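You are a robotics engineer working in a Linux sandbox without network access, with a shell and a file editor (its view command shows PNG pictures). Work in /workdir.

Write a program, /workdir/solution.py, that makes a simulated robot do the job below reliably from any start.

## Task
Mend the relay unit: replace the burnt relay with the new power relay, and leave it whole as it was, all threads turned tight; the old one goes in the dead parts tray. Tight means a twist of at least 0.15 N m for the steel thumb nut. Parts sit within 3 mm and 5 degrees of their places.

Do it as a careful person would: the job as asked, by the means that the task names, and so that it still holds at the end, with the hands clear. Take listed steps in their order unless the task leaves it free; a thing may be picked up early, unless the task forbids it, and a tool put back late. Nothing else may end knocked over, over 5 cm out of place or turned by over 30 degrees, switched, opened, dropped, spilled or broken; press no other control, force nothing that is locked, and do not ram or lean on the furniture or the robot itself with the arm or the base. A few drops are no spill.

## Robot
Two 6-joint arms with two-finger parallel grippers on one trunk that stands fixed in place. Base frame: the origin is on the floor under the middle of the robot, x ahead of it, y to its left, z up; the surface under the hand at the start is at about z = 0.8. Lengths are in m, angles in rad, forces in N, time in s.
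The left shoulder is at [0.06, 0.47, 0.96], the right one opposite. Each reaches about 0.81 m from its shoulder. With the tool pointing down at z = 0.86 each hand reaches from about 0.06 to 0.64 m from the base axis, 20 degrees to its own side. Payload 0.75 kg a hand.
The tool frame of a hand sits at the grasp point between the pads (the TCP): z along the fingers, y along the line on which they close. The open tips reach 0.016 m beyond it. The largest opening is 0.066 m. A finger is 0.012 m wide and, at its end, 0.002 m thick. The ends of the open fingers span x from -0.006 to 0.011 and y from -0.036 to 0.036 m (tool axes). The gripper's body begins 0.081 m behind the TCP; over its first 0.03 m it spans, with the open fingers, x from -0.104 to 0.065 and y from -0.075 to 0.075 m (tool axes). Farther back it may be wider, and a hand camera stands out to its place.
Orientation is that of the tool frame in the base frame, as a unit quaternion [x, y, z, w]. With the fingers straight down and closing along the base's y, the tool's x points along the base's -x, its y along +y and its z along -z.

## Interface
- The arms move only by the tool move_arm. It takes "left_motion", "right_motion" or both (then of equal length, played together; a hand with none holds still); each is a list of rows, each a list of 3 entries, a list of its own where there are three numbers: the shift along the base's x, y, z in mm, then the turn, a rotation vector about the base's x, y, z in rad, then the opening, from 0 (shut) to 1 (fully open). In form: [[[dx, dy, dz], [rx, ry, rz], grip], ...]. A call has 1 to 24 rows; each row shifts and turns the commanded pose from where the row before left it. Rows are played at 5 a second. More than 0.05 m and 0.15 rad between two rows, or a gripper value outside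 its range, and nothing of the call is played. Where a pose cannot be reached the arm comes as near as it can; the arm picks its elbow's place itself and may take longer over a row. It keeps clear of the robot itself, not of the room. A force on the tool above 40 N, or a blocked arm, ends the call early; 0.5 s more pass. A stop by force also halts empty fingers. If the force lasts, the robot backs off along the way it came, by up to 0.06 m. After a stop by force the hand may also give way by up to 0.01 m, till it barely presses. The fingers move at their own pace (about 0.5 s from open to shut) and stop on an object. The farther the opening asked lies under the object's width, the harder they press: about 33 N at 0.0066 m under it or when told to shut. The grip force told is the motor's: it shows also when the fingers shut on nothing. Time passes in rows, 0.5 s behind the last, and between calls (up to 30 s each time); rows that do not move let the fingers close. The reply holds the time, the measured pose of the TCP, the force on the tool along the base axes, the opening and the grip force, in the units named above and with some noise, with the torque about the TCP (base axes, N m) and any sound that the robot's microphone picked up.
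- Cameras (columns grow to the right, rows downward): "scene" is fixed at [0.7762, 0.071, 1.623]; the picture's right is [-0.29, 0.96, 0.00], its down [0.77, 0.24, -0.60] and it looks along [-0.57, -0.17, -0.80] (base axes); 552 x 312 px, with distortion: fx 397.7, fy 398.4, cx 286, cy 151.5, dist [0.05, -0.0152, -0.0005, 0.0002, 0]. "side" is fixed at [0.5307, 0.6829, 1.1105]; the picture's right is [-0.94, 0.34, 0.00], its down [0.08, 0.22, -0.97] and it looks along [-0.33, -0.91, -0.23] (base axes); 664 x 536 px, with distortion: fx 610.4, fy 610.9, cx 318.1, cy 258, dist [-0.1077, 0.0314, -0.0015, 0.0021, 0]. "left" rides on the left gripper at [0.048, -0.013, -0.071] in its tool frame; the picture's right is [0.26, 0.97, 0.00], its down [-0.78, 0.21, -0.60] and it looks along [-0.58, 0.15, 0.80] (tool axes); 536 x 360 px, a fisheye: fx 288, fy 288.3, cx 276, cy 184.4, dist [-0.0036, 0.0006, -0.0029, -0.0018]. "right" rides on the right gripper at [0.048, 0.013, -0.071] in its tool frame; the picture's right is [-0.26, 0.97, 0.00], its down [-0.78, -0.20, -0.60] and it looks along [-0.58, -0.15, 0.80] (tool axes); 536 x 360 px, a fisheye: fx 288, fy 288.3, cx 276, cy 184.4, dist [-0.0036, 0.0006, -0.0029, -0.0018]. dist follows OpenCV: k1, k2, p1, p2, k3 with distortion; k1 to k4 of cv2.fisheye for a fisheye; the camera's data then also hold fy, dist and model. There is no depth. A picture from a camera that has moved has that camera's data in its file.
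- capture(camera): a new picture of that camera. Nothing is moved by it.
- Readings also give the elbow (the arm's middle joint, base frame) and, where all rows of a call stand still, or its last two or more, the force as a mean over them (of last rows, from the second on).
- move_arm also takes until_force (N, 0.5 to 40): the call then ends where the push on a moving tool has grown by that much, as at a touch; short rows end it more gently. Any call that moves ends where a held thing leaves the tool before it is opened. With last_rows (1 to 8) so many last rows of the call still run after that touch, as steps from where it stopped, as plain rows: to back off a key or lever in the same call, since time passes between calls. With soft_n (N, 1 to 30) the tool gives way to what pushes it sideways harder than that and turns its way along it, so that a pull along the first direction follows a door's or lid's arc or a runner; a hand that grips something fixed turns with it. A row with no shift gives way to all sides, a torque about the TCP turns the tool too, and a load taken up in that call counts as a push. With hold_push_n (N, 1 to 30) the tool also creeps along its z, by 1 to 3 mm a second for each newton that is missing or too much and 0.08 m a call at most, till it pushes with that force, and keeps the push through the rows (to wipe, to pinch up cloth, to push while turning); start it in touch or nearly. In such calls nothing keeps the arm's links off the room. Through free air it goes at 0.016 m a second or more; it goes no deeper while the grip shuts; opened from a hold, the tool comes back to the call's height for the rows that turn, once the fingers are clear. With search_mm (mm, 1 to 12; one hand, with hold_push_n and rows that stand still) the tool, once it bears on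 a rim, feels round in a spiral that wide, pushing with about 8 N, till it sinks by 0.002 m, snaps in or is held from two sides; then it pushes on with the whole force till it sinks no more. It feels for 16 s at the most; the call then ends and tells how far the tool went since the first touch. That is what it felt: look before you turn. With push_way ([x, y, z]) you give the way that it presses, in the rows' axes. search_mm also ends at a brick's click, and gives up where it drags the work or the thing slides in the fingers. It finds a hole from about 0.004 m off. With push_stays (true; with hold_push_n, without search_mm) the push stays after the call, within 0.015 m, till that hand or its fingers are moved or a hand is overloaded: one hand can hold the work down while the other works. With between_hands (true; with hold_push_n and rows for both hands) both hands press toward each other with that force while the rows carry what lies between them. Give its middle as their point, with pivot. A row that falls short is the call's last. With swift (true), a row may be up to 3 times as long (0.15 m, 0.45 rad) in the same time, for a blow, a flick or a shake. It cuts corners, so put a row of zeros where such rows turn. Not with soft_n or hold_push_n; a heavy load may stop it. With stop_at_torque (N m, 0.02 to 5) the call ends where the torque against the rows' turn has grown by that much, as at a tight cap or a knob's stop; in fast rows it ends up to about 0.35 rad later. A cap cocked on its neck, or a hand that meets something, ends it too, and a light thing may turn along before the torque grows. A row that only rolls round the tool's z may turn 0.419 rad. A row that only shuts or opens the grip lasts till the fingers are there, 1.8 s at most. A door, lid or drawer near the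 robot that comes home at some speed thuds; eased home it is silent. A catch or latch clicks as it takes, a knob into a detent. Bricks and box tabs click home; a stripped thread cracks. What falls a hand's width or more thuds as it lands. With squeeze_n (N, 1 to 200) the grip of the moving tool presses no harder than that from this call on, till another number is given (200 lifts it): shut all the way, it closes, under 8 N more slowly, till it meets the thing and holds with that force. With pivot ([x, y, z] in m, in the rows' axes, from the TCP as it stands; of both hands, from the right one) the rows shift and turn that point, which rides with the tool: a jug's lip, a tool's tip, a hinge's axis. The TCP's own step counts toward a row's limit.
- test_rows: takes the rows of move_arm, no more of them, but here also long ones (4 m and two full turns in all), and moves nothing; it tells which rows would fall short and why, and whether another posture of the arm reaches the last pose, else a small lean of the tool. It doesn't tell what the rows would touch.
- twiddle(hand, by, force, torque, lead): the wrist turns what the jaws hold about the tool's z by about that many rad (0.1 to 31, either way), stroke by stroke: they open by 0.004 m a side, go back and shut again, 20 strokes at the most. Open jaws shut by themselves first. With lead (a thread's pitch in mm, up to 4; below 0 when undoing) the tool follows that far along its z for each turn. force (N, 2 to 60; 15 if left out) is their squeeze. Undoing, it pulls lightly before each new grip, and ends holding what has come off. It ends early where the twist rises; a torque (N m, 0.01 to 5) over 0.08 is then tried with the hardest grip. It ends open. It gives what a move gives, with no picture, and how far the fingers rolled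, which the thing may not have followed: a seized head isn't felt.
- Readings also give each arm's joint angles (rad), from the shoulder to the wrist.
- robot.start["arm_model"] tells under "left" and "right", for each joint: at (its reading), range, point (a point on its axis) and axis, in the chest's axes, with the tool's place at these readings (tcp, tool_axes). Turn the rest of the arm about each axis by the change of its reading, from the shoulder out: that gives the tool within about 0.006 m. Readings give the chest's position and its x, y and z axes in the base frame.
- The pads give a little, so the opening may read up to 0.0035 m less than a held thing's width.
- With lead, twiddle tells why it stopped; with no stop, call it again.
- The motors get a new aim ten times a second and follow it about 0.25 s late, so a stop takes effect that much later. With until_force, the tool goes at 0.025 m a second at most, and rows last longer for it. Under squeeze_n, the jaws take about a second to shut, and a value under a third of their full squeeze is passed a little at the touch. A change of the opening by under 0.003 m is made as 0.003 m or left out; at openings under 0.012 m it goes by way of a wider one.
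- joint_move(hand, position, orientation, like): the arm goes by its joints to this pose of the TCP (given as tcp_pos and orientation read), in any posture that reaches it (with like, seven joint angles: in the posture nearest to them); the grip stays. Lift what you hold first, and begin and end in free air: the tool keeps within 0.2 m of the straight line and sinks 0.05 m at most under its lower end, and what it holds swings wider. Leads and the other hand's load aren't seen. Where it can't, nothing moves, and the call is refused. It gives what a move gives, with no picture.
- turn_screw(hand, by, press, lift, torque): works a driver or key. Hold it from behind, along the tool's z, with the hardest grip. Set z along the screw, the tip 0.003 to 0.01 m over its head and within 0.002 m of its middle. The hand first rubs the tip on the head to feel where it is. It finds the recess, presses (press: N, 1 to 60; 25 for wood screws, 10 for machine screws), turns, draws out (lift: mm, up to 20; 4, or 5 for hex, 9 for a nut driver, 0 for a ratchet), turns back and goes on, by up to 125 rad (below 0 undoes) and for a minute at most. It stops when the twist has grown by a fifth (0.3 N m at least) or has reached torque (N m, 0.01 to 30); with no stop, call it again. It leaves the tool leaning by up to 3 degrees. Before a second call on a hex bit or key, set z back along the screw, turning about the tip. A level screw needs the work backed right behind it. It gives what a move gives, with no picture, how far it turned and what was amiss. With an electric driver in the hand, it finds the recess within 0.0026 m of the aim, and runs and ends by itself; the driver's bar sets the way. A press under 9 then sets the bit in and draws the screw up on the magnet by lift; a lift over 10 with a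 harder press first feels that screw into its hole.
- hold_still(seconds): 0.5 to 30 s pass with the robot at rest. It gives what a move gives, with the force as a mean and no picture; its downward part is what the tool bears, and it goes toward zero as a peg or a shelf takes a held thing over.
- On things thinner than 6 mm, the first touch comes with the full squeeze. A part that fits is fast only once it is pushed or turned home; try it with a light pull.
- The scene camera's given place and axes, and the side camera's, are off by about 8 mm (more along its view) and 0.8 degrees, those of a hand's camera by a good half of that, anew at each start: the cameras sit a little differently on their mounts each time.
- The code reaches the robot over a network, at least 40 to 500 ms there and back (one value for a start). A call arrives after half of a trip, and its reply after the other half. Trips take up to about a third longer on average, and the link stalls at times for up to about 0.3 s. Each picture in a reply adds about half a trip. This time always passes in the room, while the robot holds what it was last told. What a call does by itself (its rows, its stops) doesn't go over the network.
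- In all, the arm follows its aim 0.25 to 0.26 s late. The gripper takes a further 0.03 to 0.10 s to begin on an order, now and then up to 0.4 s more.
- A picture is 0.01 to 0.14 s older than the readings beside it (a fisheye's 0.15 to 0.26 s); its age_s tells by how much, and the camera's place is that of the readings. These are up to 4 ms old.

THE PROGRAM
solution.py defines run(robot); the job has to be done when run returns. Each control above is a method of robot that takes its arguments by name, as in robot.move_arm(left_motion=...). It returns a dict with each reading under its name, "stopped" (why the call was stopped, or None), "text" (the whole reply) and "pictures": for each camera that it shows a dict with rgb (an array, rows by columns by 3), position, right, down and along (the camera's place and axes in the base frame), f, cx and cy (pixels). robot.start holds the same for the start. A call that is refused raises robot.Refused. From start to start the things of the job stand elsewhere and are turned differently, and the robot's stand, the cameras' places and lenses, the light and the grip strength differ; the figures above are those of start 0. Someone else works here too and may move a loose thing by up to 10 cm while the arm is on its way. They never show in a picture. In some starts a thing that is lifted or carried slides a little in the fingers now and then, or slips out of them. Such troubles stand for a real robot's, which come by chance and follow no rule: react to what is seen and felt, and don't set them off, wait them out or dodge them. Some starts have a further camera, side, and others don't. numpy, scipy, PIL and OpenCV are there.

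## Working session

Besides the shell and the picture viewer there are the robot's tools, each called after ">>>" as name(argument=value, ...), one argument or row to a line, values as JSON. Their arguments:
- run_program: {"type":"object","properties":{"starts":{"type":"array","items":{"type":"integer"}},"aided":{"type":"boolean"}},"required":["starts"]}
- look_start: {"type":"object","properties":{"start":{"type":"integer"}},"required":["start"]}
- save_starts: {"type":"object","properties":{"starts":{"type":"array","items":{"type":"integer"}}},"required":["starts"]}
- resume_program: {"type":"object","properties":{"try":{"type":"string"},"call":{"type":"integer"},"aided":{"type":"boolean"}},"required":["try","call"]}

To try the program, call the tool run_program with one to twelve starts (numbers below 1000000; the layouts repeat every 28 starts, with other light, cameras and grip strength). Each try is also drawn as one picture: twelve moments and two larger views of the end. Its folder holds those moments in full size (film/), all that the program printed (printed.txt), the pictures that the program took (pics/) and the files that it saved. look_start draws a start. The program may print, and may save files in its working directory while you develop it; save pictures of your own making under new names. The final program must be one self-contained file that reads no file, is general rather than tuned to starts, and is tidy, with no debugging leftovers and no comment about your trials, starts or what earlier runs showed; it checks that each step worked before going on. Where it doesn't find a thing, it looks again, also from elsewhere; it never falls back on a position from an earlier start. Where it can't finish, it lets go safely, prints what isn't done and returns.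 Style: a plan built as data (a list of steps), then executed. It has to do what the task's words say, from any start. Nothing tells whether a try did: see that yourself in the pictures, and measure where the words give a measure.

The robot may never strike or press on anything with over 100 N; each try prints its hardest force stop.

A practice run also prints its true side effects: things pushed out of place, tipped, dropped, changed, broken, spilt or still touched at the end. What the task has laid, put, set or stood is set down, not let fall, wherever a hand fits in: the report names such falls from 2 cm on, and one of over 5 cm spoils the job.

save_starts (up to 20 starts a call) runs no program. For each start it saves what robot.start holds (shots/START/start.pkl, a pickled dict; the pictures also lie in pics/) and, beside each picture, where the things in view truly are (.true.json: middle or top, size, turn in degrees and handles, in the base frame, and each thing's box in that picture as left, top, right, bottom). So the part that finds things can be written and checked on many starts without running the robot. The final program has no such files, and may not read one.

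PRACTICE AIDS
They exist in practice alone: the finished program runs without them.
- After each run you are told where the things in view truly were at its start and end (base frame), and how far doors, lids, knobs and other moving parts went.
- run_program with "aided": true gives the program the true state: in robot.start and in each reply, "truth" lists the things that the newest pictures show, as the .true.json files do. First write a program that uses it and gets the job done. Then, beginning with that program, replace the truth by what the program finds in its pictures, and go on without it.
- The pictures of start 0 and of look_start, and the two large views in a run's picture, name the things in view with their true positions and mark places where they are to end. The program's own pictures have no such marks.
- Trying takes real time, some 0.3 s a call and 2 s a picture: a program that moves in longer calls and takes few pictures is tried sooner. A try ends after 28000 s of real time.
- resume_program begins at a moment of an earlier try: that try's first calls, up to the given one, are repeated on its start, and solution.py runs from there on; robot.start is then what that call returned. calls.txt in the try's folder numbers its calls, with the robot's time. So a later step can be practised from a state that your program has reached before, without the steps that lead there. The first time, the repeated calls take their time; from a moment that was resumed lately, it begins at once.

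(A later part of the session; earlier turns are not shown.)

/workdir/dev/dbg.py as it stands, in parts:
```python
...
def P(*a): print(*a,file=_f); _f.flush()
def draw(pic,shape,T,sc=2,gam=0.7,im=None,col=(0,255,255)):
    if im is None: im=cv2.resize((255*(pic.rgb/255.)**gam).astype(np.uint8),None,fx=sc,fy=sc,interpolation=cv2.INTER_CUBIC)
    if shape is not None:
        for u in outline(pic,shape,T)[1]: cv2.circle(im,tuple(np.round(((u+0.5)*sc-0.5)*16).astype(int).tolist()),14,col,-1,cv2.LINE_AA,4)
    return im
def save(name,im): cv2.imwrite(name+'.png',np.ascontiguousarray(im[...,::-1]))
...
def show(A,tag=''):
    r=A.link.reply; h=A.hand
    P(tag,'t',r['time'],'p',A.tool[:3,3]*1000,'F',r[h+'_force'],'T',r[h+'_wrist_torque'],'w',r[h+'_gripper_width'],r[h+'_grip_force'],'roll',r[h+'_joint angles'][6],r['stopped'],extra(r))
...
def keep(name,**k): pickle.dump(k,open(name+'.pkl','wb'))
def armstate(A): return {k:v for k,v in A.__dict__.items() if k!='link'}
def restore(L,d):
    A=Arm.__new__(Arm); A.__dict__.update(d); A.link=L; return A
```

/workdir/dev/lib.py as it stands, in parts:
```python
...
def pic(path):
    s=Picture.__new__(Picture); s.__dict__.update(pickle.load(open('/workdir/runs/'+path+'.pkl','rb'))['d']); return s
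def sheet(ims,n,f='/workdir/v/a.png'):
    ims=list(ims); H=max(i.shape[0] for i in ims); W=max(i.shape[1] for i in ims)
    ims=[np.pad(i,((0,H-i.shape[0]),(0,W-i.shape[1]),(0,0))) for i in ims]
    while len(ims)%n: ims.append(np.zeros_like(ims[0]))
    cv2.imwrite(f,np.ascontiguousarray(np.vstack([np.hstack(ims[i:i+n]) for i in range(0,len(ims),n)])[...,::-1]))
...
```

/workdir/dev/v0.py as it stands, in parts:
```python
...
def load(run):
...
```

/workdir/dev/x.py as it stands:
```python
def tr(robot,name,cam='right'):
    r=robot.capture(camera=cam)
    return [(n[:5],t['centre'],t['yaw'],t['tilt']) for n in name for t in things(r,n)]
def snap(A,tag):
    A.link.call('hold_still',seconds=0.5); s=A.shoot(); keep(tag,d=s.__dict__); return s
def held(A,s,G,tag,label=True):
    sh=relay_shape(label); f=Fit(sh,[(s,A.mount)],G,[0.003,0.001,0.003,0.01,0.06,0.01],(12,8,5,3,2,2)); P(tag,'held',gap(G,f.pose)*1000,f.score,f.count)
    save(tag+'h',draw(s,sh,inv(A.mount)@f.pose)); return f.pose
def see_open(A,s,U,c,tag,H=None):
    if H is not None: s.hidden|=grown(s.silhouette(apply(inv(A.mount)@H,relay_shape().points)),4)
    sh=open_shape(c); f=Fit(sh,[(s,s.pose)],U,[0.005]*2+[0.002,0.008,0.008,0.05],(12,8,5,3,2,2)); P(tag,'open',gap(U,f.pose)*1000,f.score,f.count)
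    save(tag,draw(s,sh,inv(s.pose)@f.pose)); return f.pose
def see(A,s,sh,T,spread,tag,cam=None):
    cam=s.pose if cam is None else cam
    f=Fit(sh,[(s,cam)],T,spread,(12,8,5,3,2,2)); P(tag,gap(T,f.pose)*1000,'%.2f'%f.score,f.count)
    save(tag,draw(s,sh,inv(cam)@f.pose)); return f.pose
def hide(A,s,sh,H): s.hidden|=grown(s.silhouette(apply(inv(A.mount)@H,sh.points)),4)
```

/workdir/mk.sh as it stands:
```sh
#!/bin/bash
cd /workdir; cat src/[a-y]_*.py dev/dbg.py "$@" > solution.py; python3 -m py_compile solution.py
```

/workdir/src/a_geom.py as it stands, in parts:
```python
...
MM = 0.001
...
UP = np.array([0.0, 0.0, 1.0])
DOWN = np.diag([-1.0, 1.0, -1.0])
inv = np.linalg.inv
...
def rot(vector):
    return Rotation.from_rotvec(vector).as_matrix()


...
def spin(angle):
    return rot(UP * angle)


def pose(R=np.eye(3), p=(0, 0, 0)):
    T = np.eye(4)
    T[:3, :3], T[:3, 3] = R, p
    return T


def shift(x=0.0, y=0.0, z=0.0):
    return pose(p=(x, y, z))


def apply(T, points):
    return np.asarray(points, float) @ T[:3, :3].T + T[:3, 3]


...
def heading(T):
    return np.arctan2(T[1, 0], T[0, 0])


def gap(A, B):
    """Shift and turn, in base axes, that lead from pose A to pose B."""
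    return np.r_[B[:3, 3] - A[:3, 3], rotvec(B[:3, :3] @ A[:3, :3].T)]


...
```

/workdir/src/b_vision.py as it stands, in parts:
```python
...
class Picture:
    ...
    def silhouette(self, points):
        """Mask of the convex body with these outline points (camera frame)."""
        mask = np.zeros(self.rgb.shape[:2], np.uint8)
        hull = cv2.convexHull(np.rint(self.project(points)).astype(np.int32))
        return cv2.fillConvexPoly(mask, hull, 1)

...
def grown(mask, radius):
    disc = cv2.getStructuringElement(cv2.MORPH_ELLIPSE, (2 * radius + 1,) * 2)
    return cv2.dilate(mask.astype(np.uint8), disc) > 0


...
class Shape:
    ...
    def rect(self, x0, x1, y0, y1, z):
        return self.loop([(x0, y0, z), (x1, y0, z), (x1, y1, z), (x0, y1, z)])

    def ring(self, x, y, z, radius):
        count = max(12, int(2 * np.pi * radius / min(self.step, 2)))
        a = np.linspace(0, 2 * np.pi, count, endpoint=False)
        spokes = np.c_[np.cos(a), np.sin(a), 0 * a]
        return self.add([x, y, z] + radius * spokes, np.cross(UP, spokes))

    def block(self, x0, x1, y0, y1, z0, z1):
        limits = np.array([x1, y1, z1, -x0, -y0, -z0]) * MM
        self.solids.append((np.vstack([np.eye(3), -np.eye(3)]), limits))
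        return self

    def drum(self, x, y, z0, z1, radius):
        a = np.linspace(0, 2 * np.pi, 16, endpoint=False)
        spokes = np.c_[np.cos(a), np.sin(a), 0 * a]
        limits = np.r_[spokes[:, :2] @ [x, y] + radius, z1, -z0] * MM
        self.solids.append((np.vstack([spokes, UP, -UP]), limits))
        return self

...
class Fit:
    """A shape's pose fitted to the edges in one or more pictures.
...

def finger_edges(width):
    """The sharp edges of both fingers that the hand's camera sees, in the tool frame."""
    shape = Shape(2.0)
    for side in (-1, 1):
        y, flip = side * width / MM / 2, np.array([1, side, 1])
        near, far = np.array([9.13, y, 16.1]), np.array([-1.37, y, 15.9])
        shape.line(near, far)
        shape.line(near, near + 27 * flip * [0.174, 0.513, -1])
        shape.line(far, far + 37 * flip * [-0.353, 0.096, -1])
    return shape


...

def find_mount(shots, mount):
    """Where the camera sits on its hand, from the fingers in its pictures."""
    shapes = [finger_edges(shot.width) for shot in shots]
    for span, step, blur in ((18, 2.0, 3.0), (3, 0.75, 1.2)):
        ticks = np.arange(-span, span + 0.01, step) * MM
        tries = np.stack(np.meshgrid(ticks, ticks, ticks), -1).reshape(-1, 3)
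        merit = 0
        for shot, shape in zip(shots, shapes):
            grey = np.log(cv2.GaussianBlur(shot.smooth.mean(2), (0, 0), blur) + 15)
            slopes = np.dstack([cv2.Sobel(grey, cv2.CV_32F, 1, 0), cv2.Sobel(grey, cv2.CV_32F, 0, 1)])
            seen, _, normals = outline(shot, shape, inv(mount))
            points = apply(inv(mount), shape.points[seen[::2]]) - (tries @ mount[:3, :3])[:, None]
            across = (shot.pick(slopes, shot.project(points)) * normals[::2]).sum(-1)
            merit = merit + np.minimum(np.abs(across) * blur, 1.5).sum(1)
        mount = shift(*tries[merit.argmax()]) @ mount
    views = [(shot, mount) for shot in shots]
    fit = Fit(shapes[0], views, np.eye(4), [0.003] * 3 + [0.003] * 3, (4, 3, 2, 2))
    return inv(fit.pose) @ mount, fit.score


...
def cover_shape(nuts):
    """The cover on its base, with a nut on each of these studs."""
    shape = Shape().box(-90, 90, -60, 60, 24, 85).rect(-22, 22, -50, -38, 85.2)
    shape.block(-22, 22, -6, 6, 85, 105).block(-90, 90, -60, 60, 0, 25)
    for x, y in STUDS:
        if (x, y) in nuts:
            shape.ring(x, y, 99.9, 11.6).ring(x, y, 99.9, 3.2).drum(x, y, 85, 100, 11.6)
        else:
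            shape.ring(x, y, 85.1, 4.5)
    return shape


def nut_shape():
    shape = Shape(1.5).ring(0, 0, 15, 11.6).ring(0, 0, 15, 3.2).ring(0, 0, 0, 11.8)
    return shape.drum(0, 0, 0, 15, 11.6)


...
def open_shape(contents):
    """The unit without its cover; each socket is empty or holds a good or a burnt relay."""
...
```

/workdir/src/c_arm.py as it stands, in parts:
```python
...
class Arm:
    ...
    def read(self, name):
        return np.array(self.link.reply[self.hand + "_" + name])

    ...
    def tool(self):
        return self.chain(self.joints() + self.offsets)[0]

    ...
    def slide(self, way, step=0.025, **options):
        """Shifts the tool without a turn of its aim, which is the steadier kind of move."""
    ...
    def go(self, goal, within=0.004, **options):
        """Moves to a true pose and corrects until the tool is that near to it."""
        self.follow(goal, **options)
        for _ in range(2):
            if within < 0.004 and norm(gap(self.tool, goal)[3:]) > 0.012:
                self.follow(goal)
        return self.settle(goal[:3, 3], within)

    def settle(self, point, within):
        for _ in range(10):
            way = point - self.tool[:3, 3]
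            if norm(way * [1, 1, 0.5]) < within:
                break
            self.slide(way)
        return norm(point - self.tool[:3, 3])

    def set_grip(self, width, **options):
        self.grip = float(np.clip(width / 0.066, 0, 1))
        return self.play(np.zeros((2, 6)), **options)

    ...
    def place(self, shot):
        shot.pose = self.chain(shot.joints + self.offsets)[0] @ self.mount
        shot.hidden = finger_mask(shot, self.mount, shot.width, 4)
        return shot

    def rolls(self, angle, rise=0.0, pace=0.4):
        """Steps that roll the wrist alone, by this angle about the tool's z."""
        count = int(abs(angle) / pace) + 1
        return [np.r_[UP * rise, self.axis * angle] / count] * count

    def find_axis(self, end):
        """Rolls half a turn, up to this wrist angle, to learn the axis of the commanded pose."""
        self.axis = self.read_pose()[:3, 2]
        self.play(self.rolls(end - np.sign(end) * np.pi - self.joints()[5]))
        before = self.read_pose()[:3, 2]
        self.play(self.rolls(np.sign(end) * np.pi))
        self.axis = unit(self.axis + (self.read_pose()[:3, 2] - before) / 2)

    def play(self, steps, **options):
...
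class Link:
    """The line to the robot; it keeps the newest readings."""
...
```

View /workdir/v/a.png

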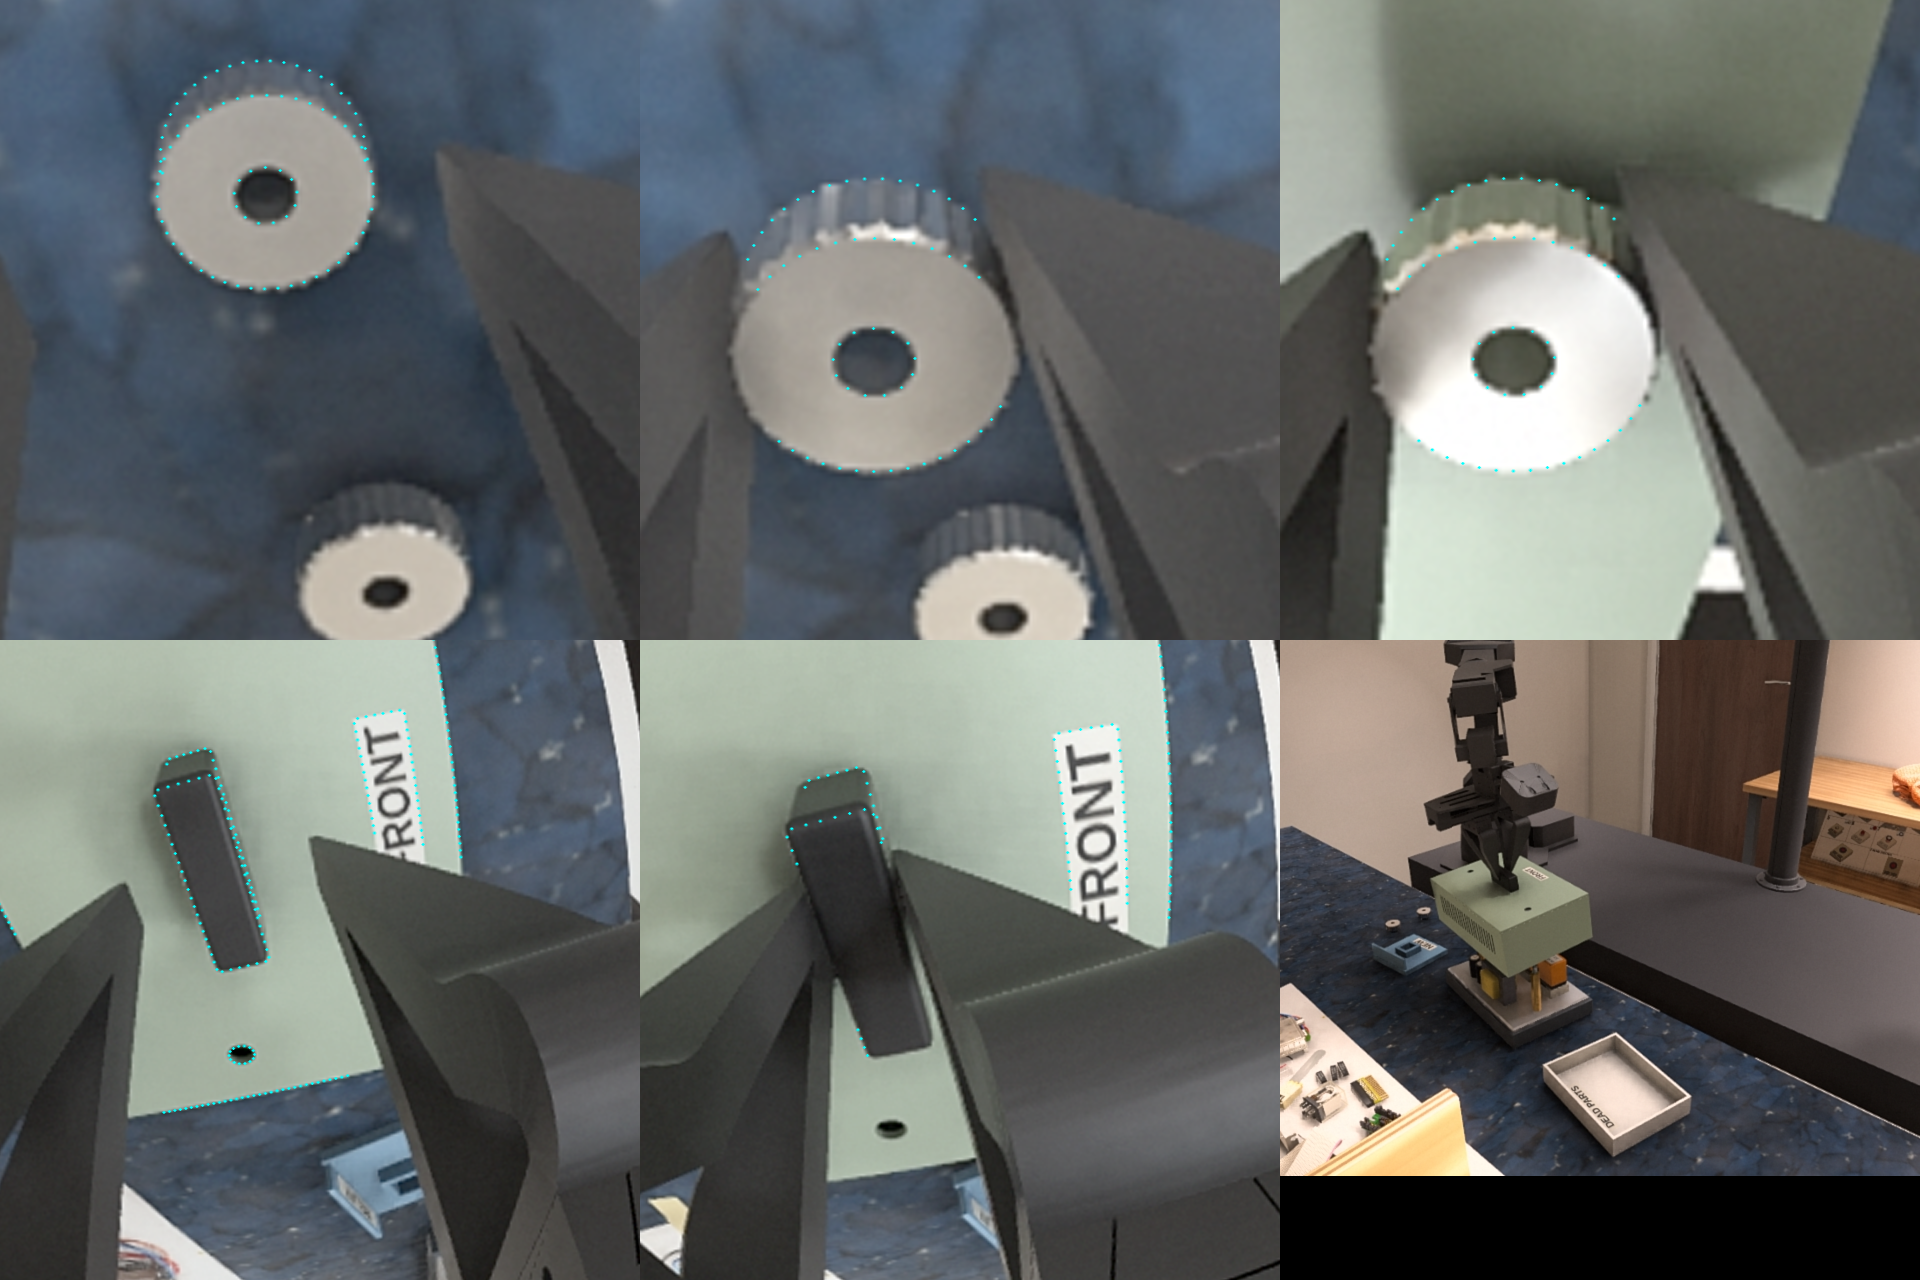

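```bash
cd /workdir && cat > dev/an17.py <<'E'
exec(open('/workdir/dev/lib.py').read())
A=pickle.load(open('/workdir/runs/021_start15/s11.pkl','rb'))['A']; M=A['mount']
def finger_mask(picture, mount, width, margin):
    mask = 0
    for side in (-1, 1):
        rings = np.array([[(9.3, 0, 16.2), (9.3, 2, 16.2), (-1.5, 2, 16), (-1.5, 0, 16)],
                          [(16.5, 0, -25), (16.5, 22, -25), (-16, 22, -25), (-16, 3.9, -25)],
                          [(25, 0, -66), (25, 45, -66), (-31, 45, -66), (-31, 7.8, -66)]])
        rings = (rings + [0, width / MM / 2, 0]) * [MM, side * MM, MM]
        for corners in (rings[:2].reshape(-1, 3), rings[1:].reshape(-1, 3)):
            shares = np.linspace(0, 1, 6)[:, None, None, None]
            hull = (corners[:, None] * shares + corners * (1 - shares)).reshape(-1, 3)
            mask = mask | picture.silhouette(apply(inv(mount), hull))
    return grown(mask, margin)
ims=[]
for n in('021_start15/c1','021_start15/n3','020_start15/j0','017_start15/in1'):
    t=pic(n); m=finger_mask(t,M,t.width,2); im=(255*(t.rgb/255.)**0.6).astype(np.uint8); im=cv2.resize(im,None,fx=1.7,fy=1.7); mm=cv2.resize(m.astype(np.uint8),im.shape[1::-1])
    cv2.drawContours(im,cv2.findContours(mm,cv2.RETR_LIST,1)[0],-1,(255,0,0),1); ims.append(im); print(t.width)
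sheet(ims,2)
E
python3 dev/an17.py
```

```text
0.0125
0.0224
0.0227
0.0659
```

View /workdir/v/a.png

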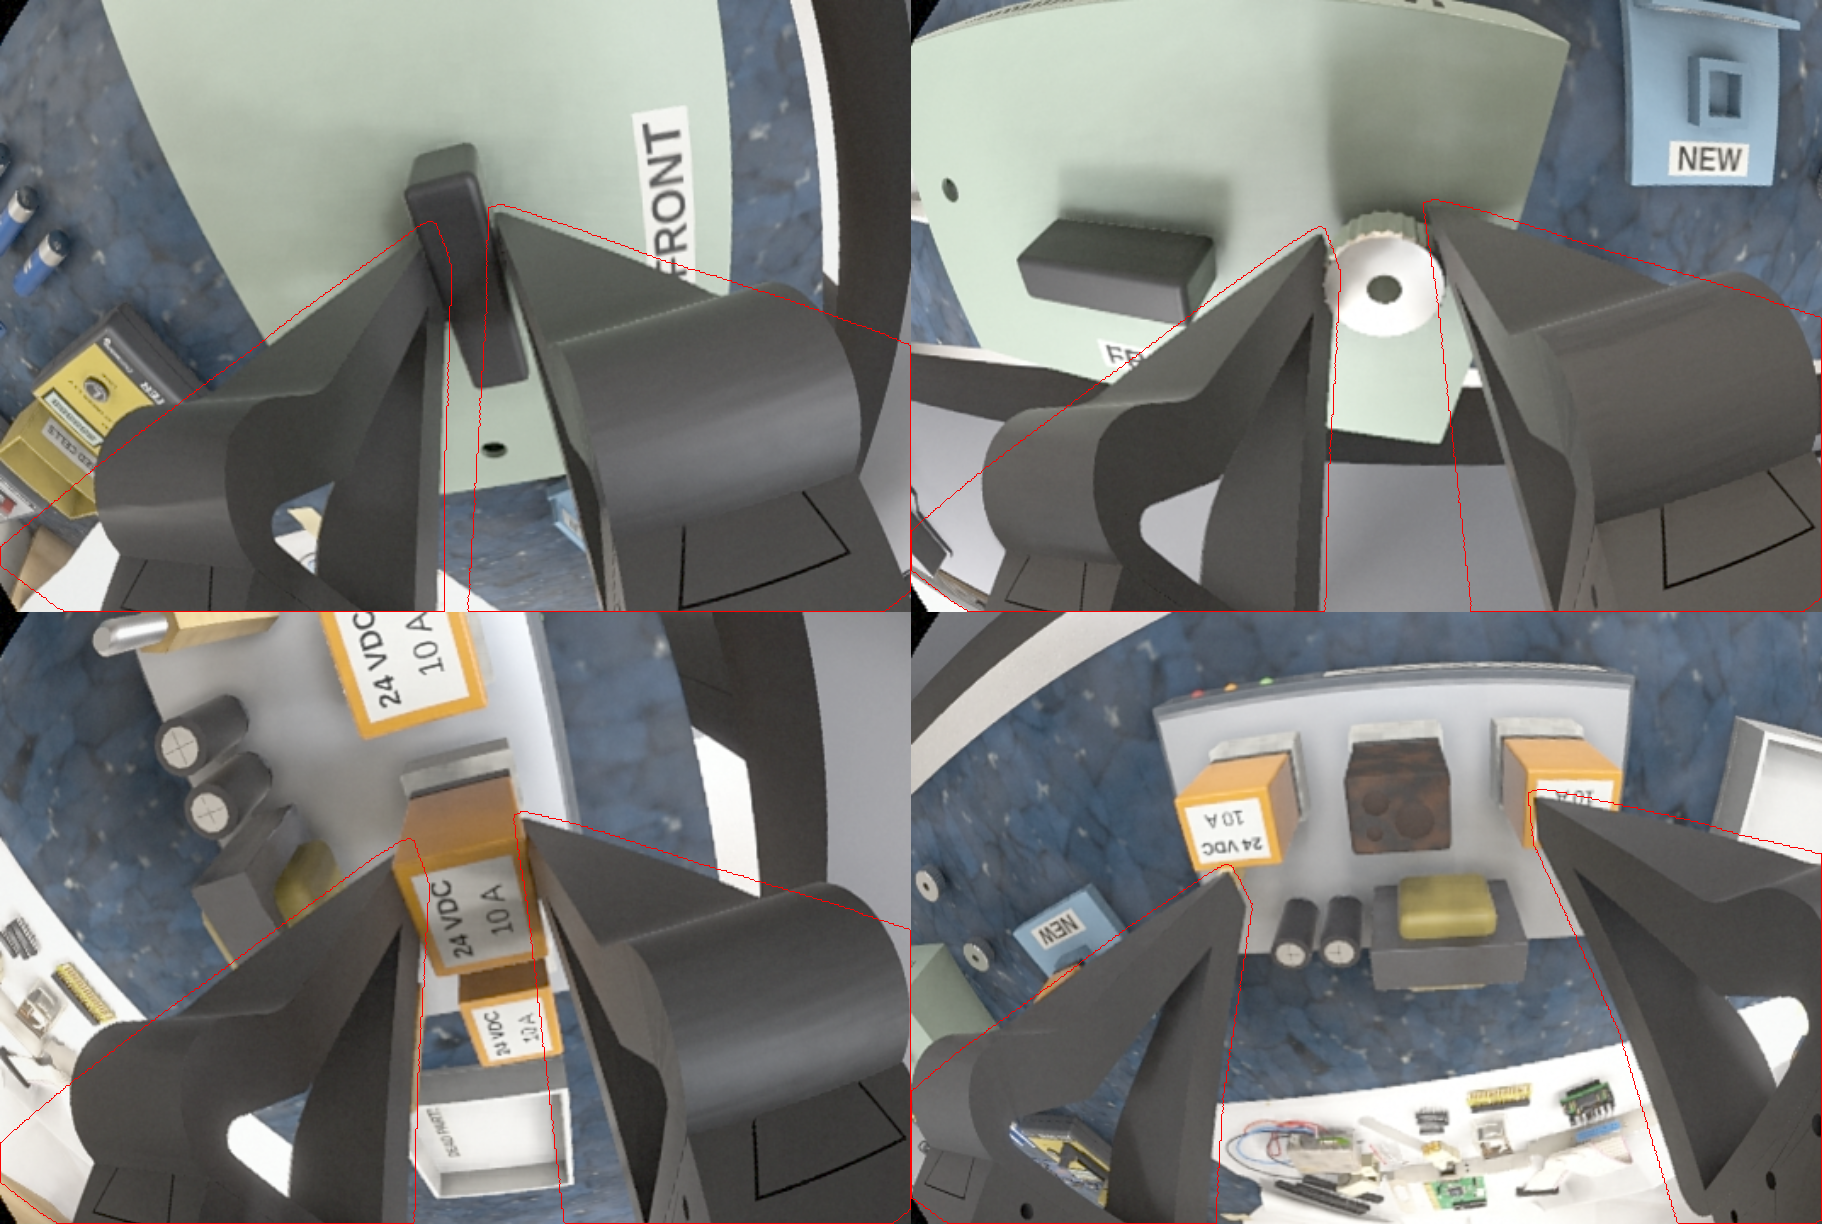

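```bash
cd /workdir && sed -i 's/(16.5, 0, -25)/(16.5, 3.9, -25)/; s/(25, 0, -66)/(25, 10, -66)/' dev/an17.py && python3 dev/an17.py
```

```text
0.0125
0.0224
0.0227
0.0659
```

View /workdir/v/a.png

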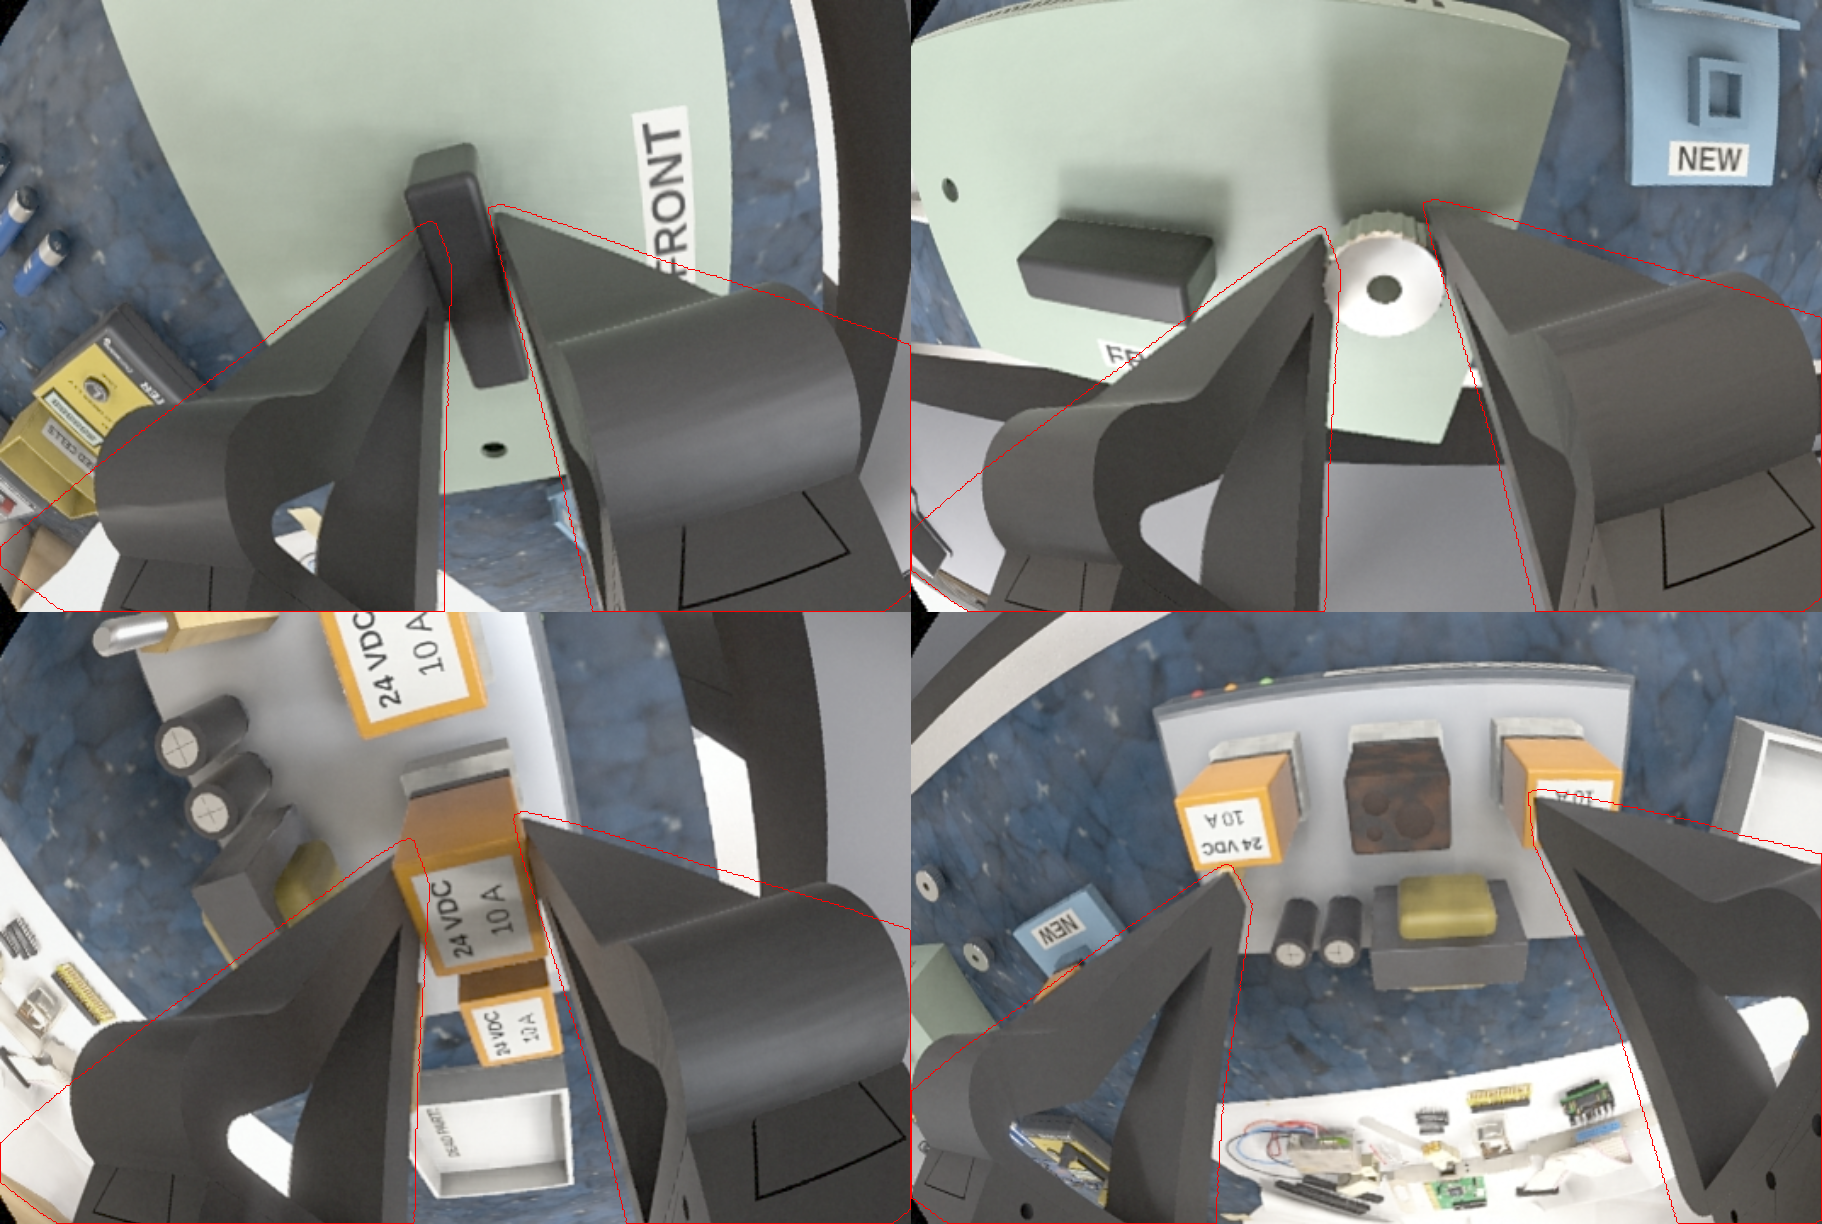

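```bash
cd /workdir && python3 - <<'E'
s=open('/workdir/src/b_vision.py').read()
a=s.index('def finger_mask'); b=s.index('def find_mount')
s=s[:a]+'''def finger_mask(picture, mount, width, margin):
    """The pixels that the fingers cover."""
    sections = np.array([[(9.3, 0, 16.2), (9.3, 2, 16.2), (-1.5, 2, 16), (-1.5, 0, 16)],
                         [(16.5, 3.9, -25), (16.5, 22, -25), (-16, 22, -25), (-16, 3.9, -25)],
                         [(25, 10, -66), (25, 45, -66), (-31, 45, -66), (-31, 7.8, -66)]])
    shares, mask = np.linspace(0, 1, 6)[:, None, None, None], 0
    for side in (-1, 1):
        finger = (sections * MM + [0, width / 2, 0]) * [1, side, 1]
        for corners in (finger[:2].reshape(-1, 3), finger[1:].reshape(-1, 3)):
            hull = (corners[:, None] * shares + corners * (1 - shares)).reshape(-1, 3)
            mask = mask | picture.silhouette(apply(inv(mount), hull))
    return grown(mask, margin)


'''+s[b:]
s=s.replace('''    shape.block(-22, 22, -6, 6, 85, 105).block(-90, 90, -60, 60, 0, 25)''','''    shape.rect(-23, 23, -6.2, 6.2, 104.8).rect(-23.5, 23.5, -6.2, 6.2, 85.1)
    shape.block(-23, 23, -6, 6, 85, 104.6).block(-90, 90, -60, 60, 0, 25)''')
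s=s.replace("shape.ring(x, y, 99.9, 11.6).ring(x, y, 99.9, 3.2)","shape.ring(x, y, 99.9, 11.6).ring(x, y, 99.9, 3.3)")
s=s.replace("85.1, 4.5)","85.1, 4)")
s=s.replace('''ring(0, 0, 15, 3.2).ring(0, 0, 0, 11.8)
    return shape.drum(0, 0, 0, 15, 11.6)''','''ring(0, 0, 15, 3.4).ring(0, 0, 4.7, 11.8)
    return shape.drum(0, 0, 5, 15, 11.6)''')
s=s.replace('''def finger_edges''','''def best_fit(shape, views, guesses, spread, reaches=(8, 5, 3, 2, 2)):
    return max((Fit(shape, views, guess, spread, reaches) for guess in guesses), key=lambda fit: fit.score)


def finger_edges''')
open('/workdir/src/b_vision.py','w').write(s)
s=open('/workdir/src/c_arm.py').read().replace("shot.width, 4)","shot.width, 3)")
open('/workdir/src/c_arm.py','w').write(s)
E
cat >> dev/x.py <<'E'
def inhand(A,s,sh,H,spread,tag):
    d=A.tool[2,:3]*-1
    f=best_fit(sh,[(s,A.mount)],[shift(*d*k*MM)@H for k in(0,2.5,5,7.5,10,12.5)],spread); P(tag,gap(H,f.pose)*1000,'%.2f'%f.score,f.count)
    save(tag,draw(s,sh,inv(A.mount)@f.pose)); return f.pose
E
cat > dev/e12.py <<'E'
def run(robot):
    d=pickle.load(open('/workdir/runs/020_start15/s8.pkl','rb')); L=Link(robot); A=restore(L,d['A']); U=d['U']; g=['good']*3
    C=pose(spin(np.radians(-101)),[0.357,-0.565,0.776]); R=spin(heading(C)+np.pi)@DOWN; sh=cover_shape([]); A.grip=0.5
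    A.go(pose(R,apply(U,[0,0,0.15])),0.002); U=see(A,snap(A,'u'),open_shape(g),U,[0.003]*3+[0.005,0.005,0.02],'u'); P('U',U[:3,3],U[:3,2])
    A.go(pose(R,apply(C,[0,0,0.2]))); A.go(pose(R,apply(C,[0,0,0.14])),0.002)
    C=see(A,snap(A,'c0'),sh,C,[0.005,0.005,0.002,0.008,0.008,0.05],'c0'); R=spin(heading(C)+np.pi)@DOWN
    A.go(pose(R,apply(C,[0,0,0.1035])),0.0007); A.set_grip(0); show(A,'grip'); H=inv(A.tool)@C; sp=[0.002,0.001,0.002,0.02,0.06,0.02]
    A.slide(UP*0.02,step=0.006); H=inhand(A,snap(A,'c1'),sh,H,sp,'c1')
    A.slide(UP*0.095,step=0.008); show(A,'up')
    A.go(U@shift(0,0,0.09)@inv(H),0.002,step=0.015); H=inhand(A,snap(A,'d0'),sh,H,sp,'d0')
    A.go(U@shift(0,0,0.082)@inv(H),0.0006); show(A,'over'); P(gap(U,A.tool@H)*1000,tr(robot,['unit cover','relay unit'],'side'))
    for z in(0.06,0.04,0.022):
        e=gap(A.tool@H,U@shift(z=z)); A.slide(e[:3],step=0.004); show(A,'d'); H=inhand(A,snap(A,'d1'),sh,H,sp,'d1'); P(gap(U,A.tool@H)*1000)
    A.go(U@shift(z=0.02)@inv(H),0.0005); P(gap(U,A.tool@H)*1000,tr(robot,['unit cover','relay unit'],'side'))
    keep('s9',A=armstate(A),B=d['B'],U=U,H=H)
    for i in range(12):
        z0=A.tool[2,3]; e=gap(A.tool@H,U); A.slide(np.r_[e[:2]*0.7,-0.003],step=0.004); show(A,'d'); P(gap(U,A.tool@H)*1000)
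        if A.read('force')[2]>6: break
    P(tr(robot,['unit cover','relay unit'],'side'))
    if gap(U,A.tool@H)[2]>0.004: return
    A.set_grip(0.035); A.slide(UP*0.04); U=see(A,snap(A,'e'),sh,U,[0.003]*3+[0.02]*3,'e'); P(tr(robot,['unit cover','relay unit']))
    keep('s10',A=armstate(A),B=d['B'],U=U,H=H)
    N=pose(p=[0.267,-0.413,0.8]); ns=nut_shape(); A.grip=0.6
    A.go(pose(DOWN,N[:3,3]+UP*0.17)); A.go(pose(DOWN,N[:3,3]+UP*0.05),0.002); N=see(A,snap(A,'n0'),ns,N,[0.004,0.004,0.001,0.004,0.004,0.001],'n0')
    A.go(pose(DOWN,N[:3,3]+UP*0.0195),0.0006); A.set_grip(0); show(A,'nut'); H=inv(A.tool)@N; A.slide(UP*0.03,step=0.01); sp=[0.003,0.001,0.002,0.01,0.03,0.001]
    H=inhand(A,snap(A,'n1'),ns,H,sp,'n1'); P('H',H[:3,3]*1000,H[:3,2])
    A.slide(UP*0.1); S=pose(p=apply(U,[0.07,0.012,0.098]))
    A.go(shift(z=0.025)@S@inv(H)); s=snap(A,'n2'); hide(A,s,ns,H); U=see(A,s,sh,U,[0.003]*3+[0.005,0.005,0.02],'n2'); S=pose(p=apply(U,[0.07,0.012,0.098]))
    A.find_axis(-2.7); T=A.tool; N=T@H; A.go(pose(rot(np.cross(N[:3,2],UP))@N[:3,:3],S[:3,3]+UP*0.004)@inv(H),0.0005)
    s=snap(A,'n3'); H=inhand(A,s,ns,H,sp,'n3h'); hide(A,s,ns,H); U=see(A,s,sh,U,[0.003]*3+[0.005,0.005,0.02],'n3'); S=pose(p=apply(U,[0.07,0.012,0.098]))
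    A.settle(A.tool[:3,3]+S[:3,3]+UP*0.002-(A.tool@H)[:3,3],0.0004); P(((A.tool@H)[:3,3]-S[:3,3])*1000,(A.tool@H)[:3,2])
    keep('s11',A=armstate(A),B=d['B'],U=U,H=H)
    for i in range(12):
        z0=A.tool[2,3]; A.slide(-UP*0.0015); show(A,'d'); P(((A.tool@H)[:3,3]-S[:3,3])*1000)
        if A.read('force')[2]>7: break
    P(tr(robot,['steel thumb nut'])); z=A.tool[2,3]
    for i in range(14):
        A.grip=0.; A.play([np.zeros(6)]*3); A.play(A.rolls(5.5,-0.00086),stop_at_torque=0.2,squeeze_n=15); show(A,'t'); stop=L.reply['stopped']; P(tr(robot,['steel thumb nut','relay unit']))
        if stop or A.width<0.01: break
        A.grip=0.5; A.play([np.zeros(6)]*3+A.rolls(-5.5)); z-=0.00086; A.settle(np.r_[S[:2,3],z],0.001)
    keep('s12',A=armstate(A),B=d['B'],U=U,H=H)
E
./mk.sh dev/x.py dev/e12.py
```

```text
(no output)
```

>>> resume_program(
  try="020_start15",
  call=393,
  aided=true,
)

```text
start 15: the program ran to its end; ended at 775 s after 143 calls; force stops 0; side effects: ru nut is still touched; picture: runs/022_start15/film.png
truly, at the start (base frame, m): relay unit middle [0.322, -0.112, 0.849], turned -100.0 degrees; unit cover middle [0.322, -0.112, 0.864], turned -100.0 degrees; power relay middle [0.36, -0.317, 0.833], turned -83.0 degrees; steel thumb nut middle [0.346, -0.046, 0.892], turned -100.0 degrees; steel thumb nut middle [0.321, -0.183, 0.892], turned -100.0 degrees; dead parts tray top [0.37, 0.101, 0.804], turned -103.0 degrees; dead parts tray middle [0.37, 0.101, 0.812], turned -103.0 degrees; relay holder middle [0.358, -0.318, 0.814], turned -83.0 degrees; jumper board middle [0.567, -0.033, 0.811], turned -73.0 degrees; edge connector adapter middle [0.55, -0.099, 0.804], turned -95.0 degrees; chip tester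 power switch middle [0.567, 0.294, 0.845], slid to 0.0 (shut 0.0, open 0.012); tin signal modulator middle [0.578, -0.243, 0.813], turned -98.0 degrees; 20-pin memory chip marked 006 middle [0.554, -0.15, 0.805], turned -102.0 degrees; printer port bracket middle [0.627, -0.022, 0.813], turned -82.0 degrees; clear relay middle [0.598, -0.108, 0.812], turned -83.0 degrees; 20-pin memory chip marked 005 middle [0.564, -0.151, 0.805], turned -112.0 degrees
truly, at the end (base frame, m): relay unit middle [0.319, -0.116, 0.849], turned -100.0 degrees; unit cover middle [0.318, -0.116, 0.864], turned -100.0 degrees; power relay middle [0.299, -0.064, 0.855], turned -100.0 degrees; power relay middle [0.291, -0.111, 0.855], turned -100.0 degrees; steel thumb nut middle [0.328, -0.412, 0.807], turned -6.0 degrees; steel thumb nut middle [0.319, -0.187, 0.892], turned 157.0 degrees; burnt relay middle [0.253, -0.281, 0.822], turned -101.0 degrees; dead parts tray top [0.37, 0.101, 0.804], turned -103.0 degrees; relay holder middle [0.356, -0.318, 0.814], turned -84.0 degrees; glue flake middle [0.521, -0.267, 0.802], turned -70.0 degrees; 20-pin memory chip marked 006 middle [0.554, -0.15, 0.805], turned -102.0 degrees; 20-pin memory chip marked 005 middle [0.564, -0.151, 0.805], turned -112.0 degrees; edge connector adapter middle [0.55, -0.099, 0.804], turned -95.0 degrees; tin signal modulator middle [0.578, -0.243, 0.813], turned -98.0 degrees; 16-pin memory chip middle [0.578, -0.154, 0.805], turned -98.0 degrees; red wire middle [0.581, -0.267, 0.803]
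truly, parts that move: chip tester power switch slides from 0 (shut) to 12 (open) mm: 0 at the start, 0 to 0 on the way, 0 at the end; chip tester test key slides from 0 (shut) to 2 (open) mm: -0 at the start, -0 to -0 on the way, -0 at the end; cell tester load key slides from 0 (shut) to 2 (open) mm: -0 at the start, -0 to -0 on the way, -0 at the end; cell contact slider slides from 0 (shut) to 7 (open) mm: 0 at the start, 0 to 0 on the way, 0 at the end
```

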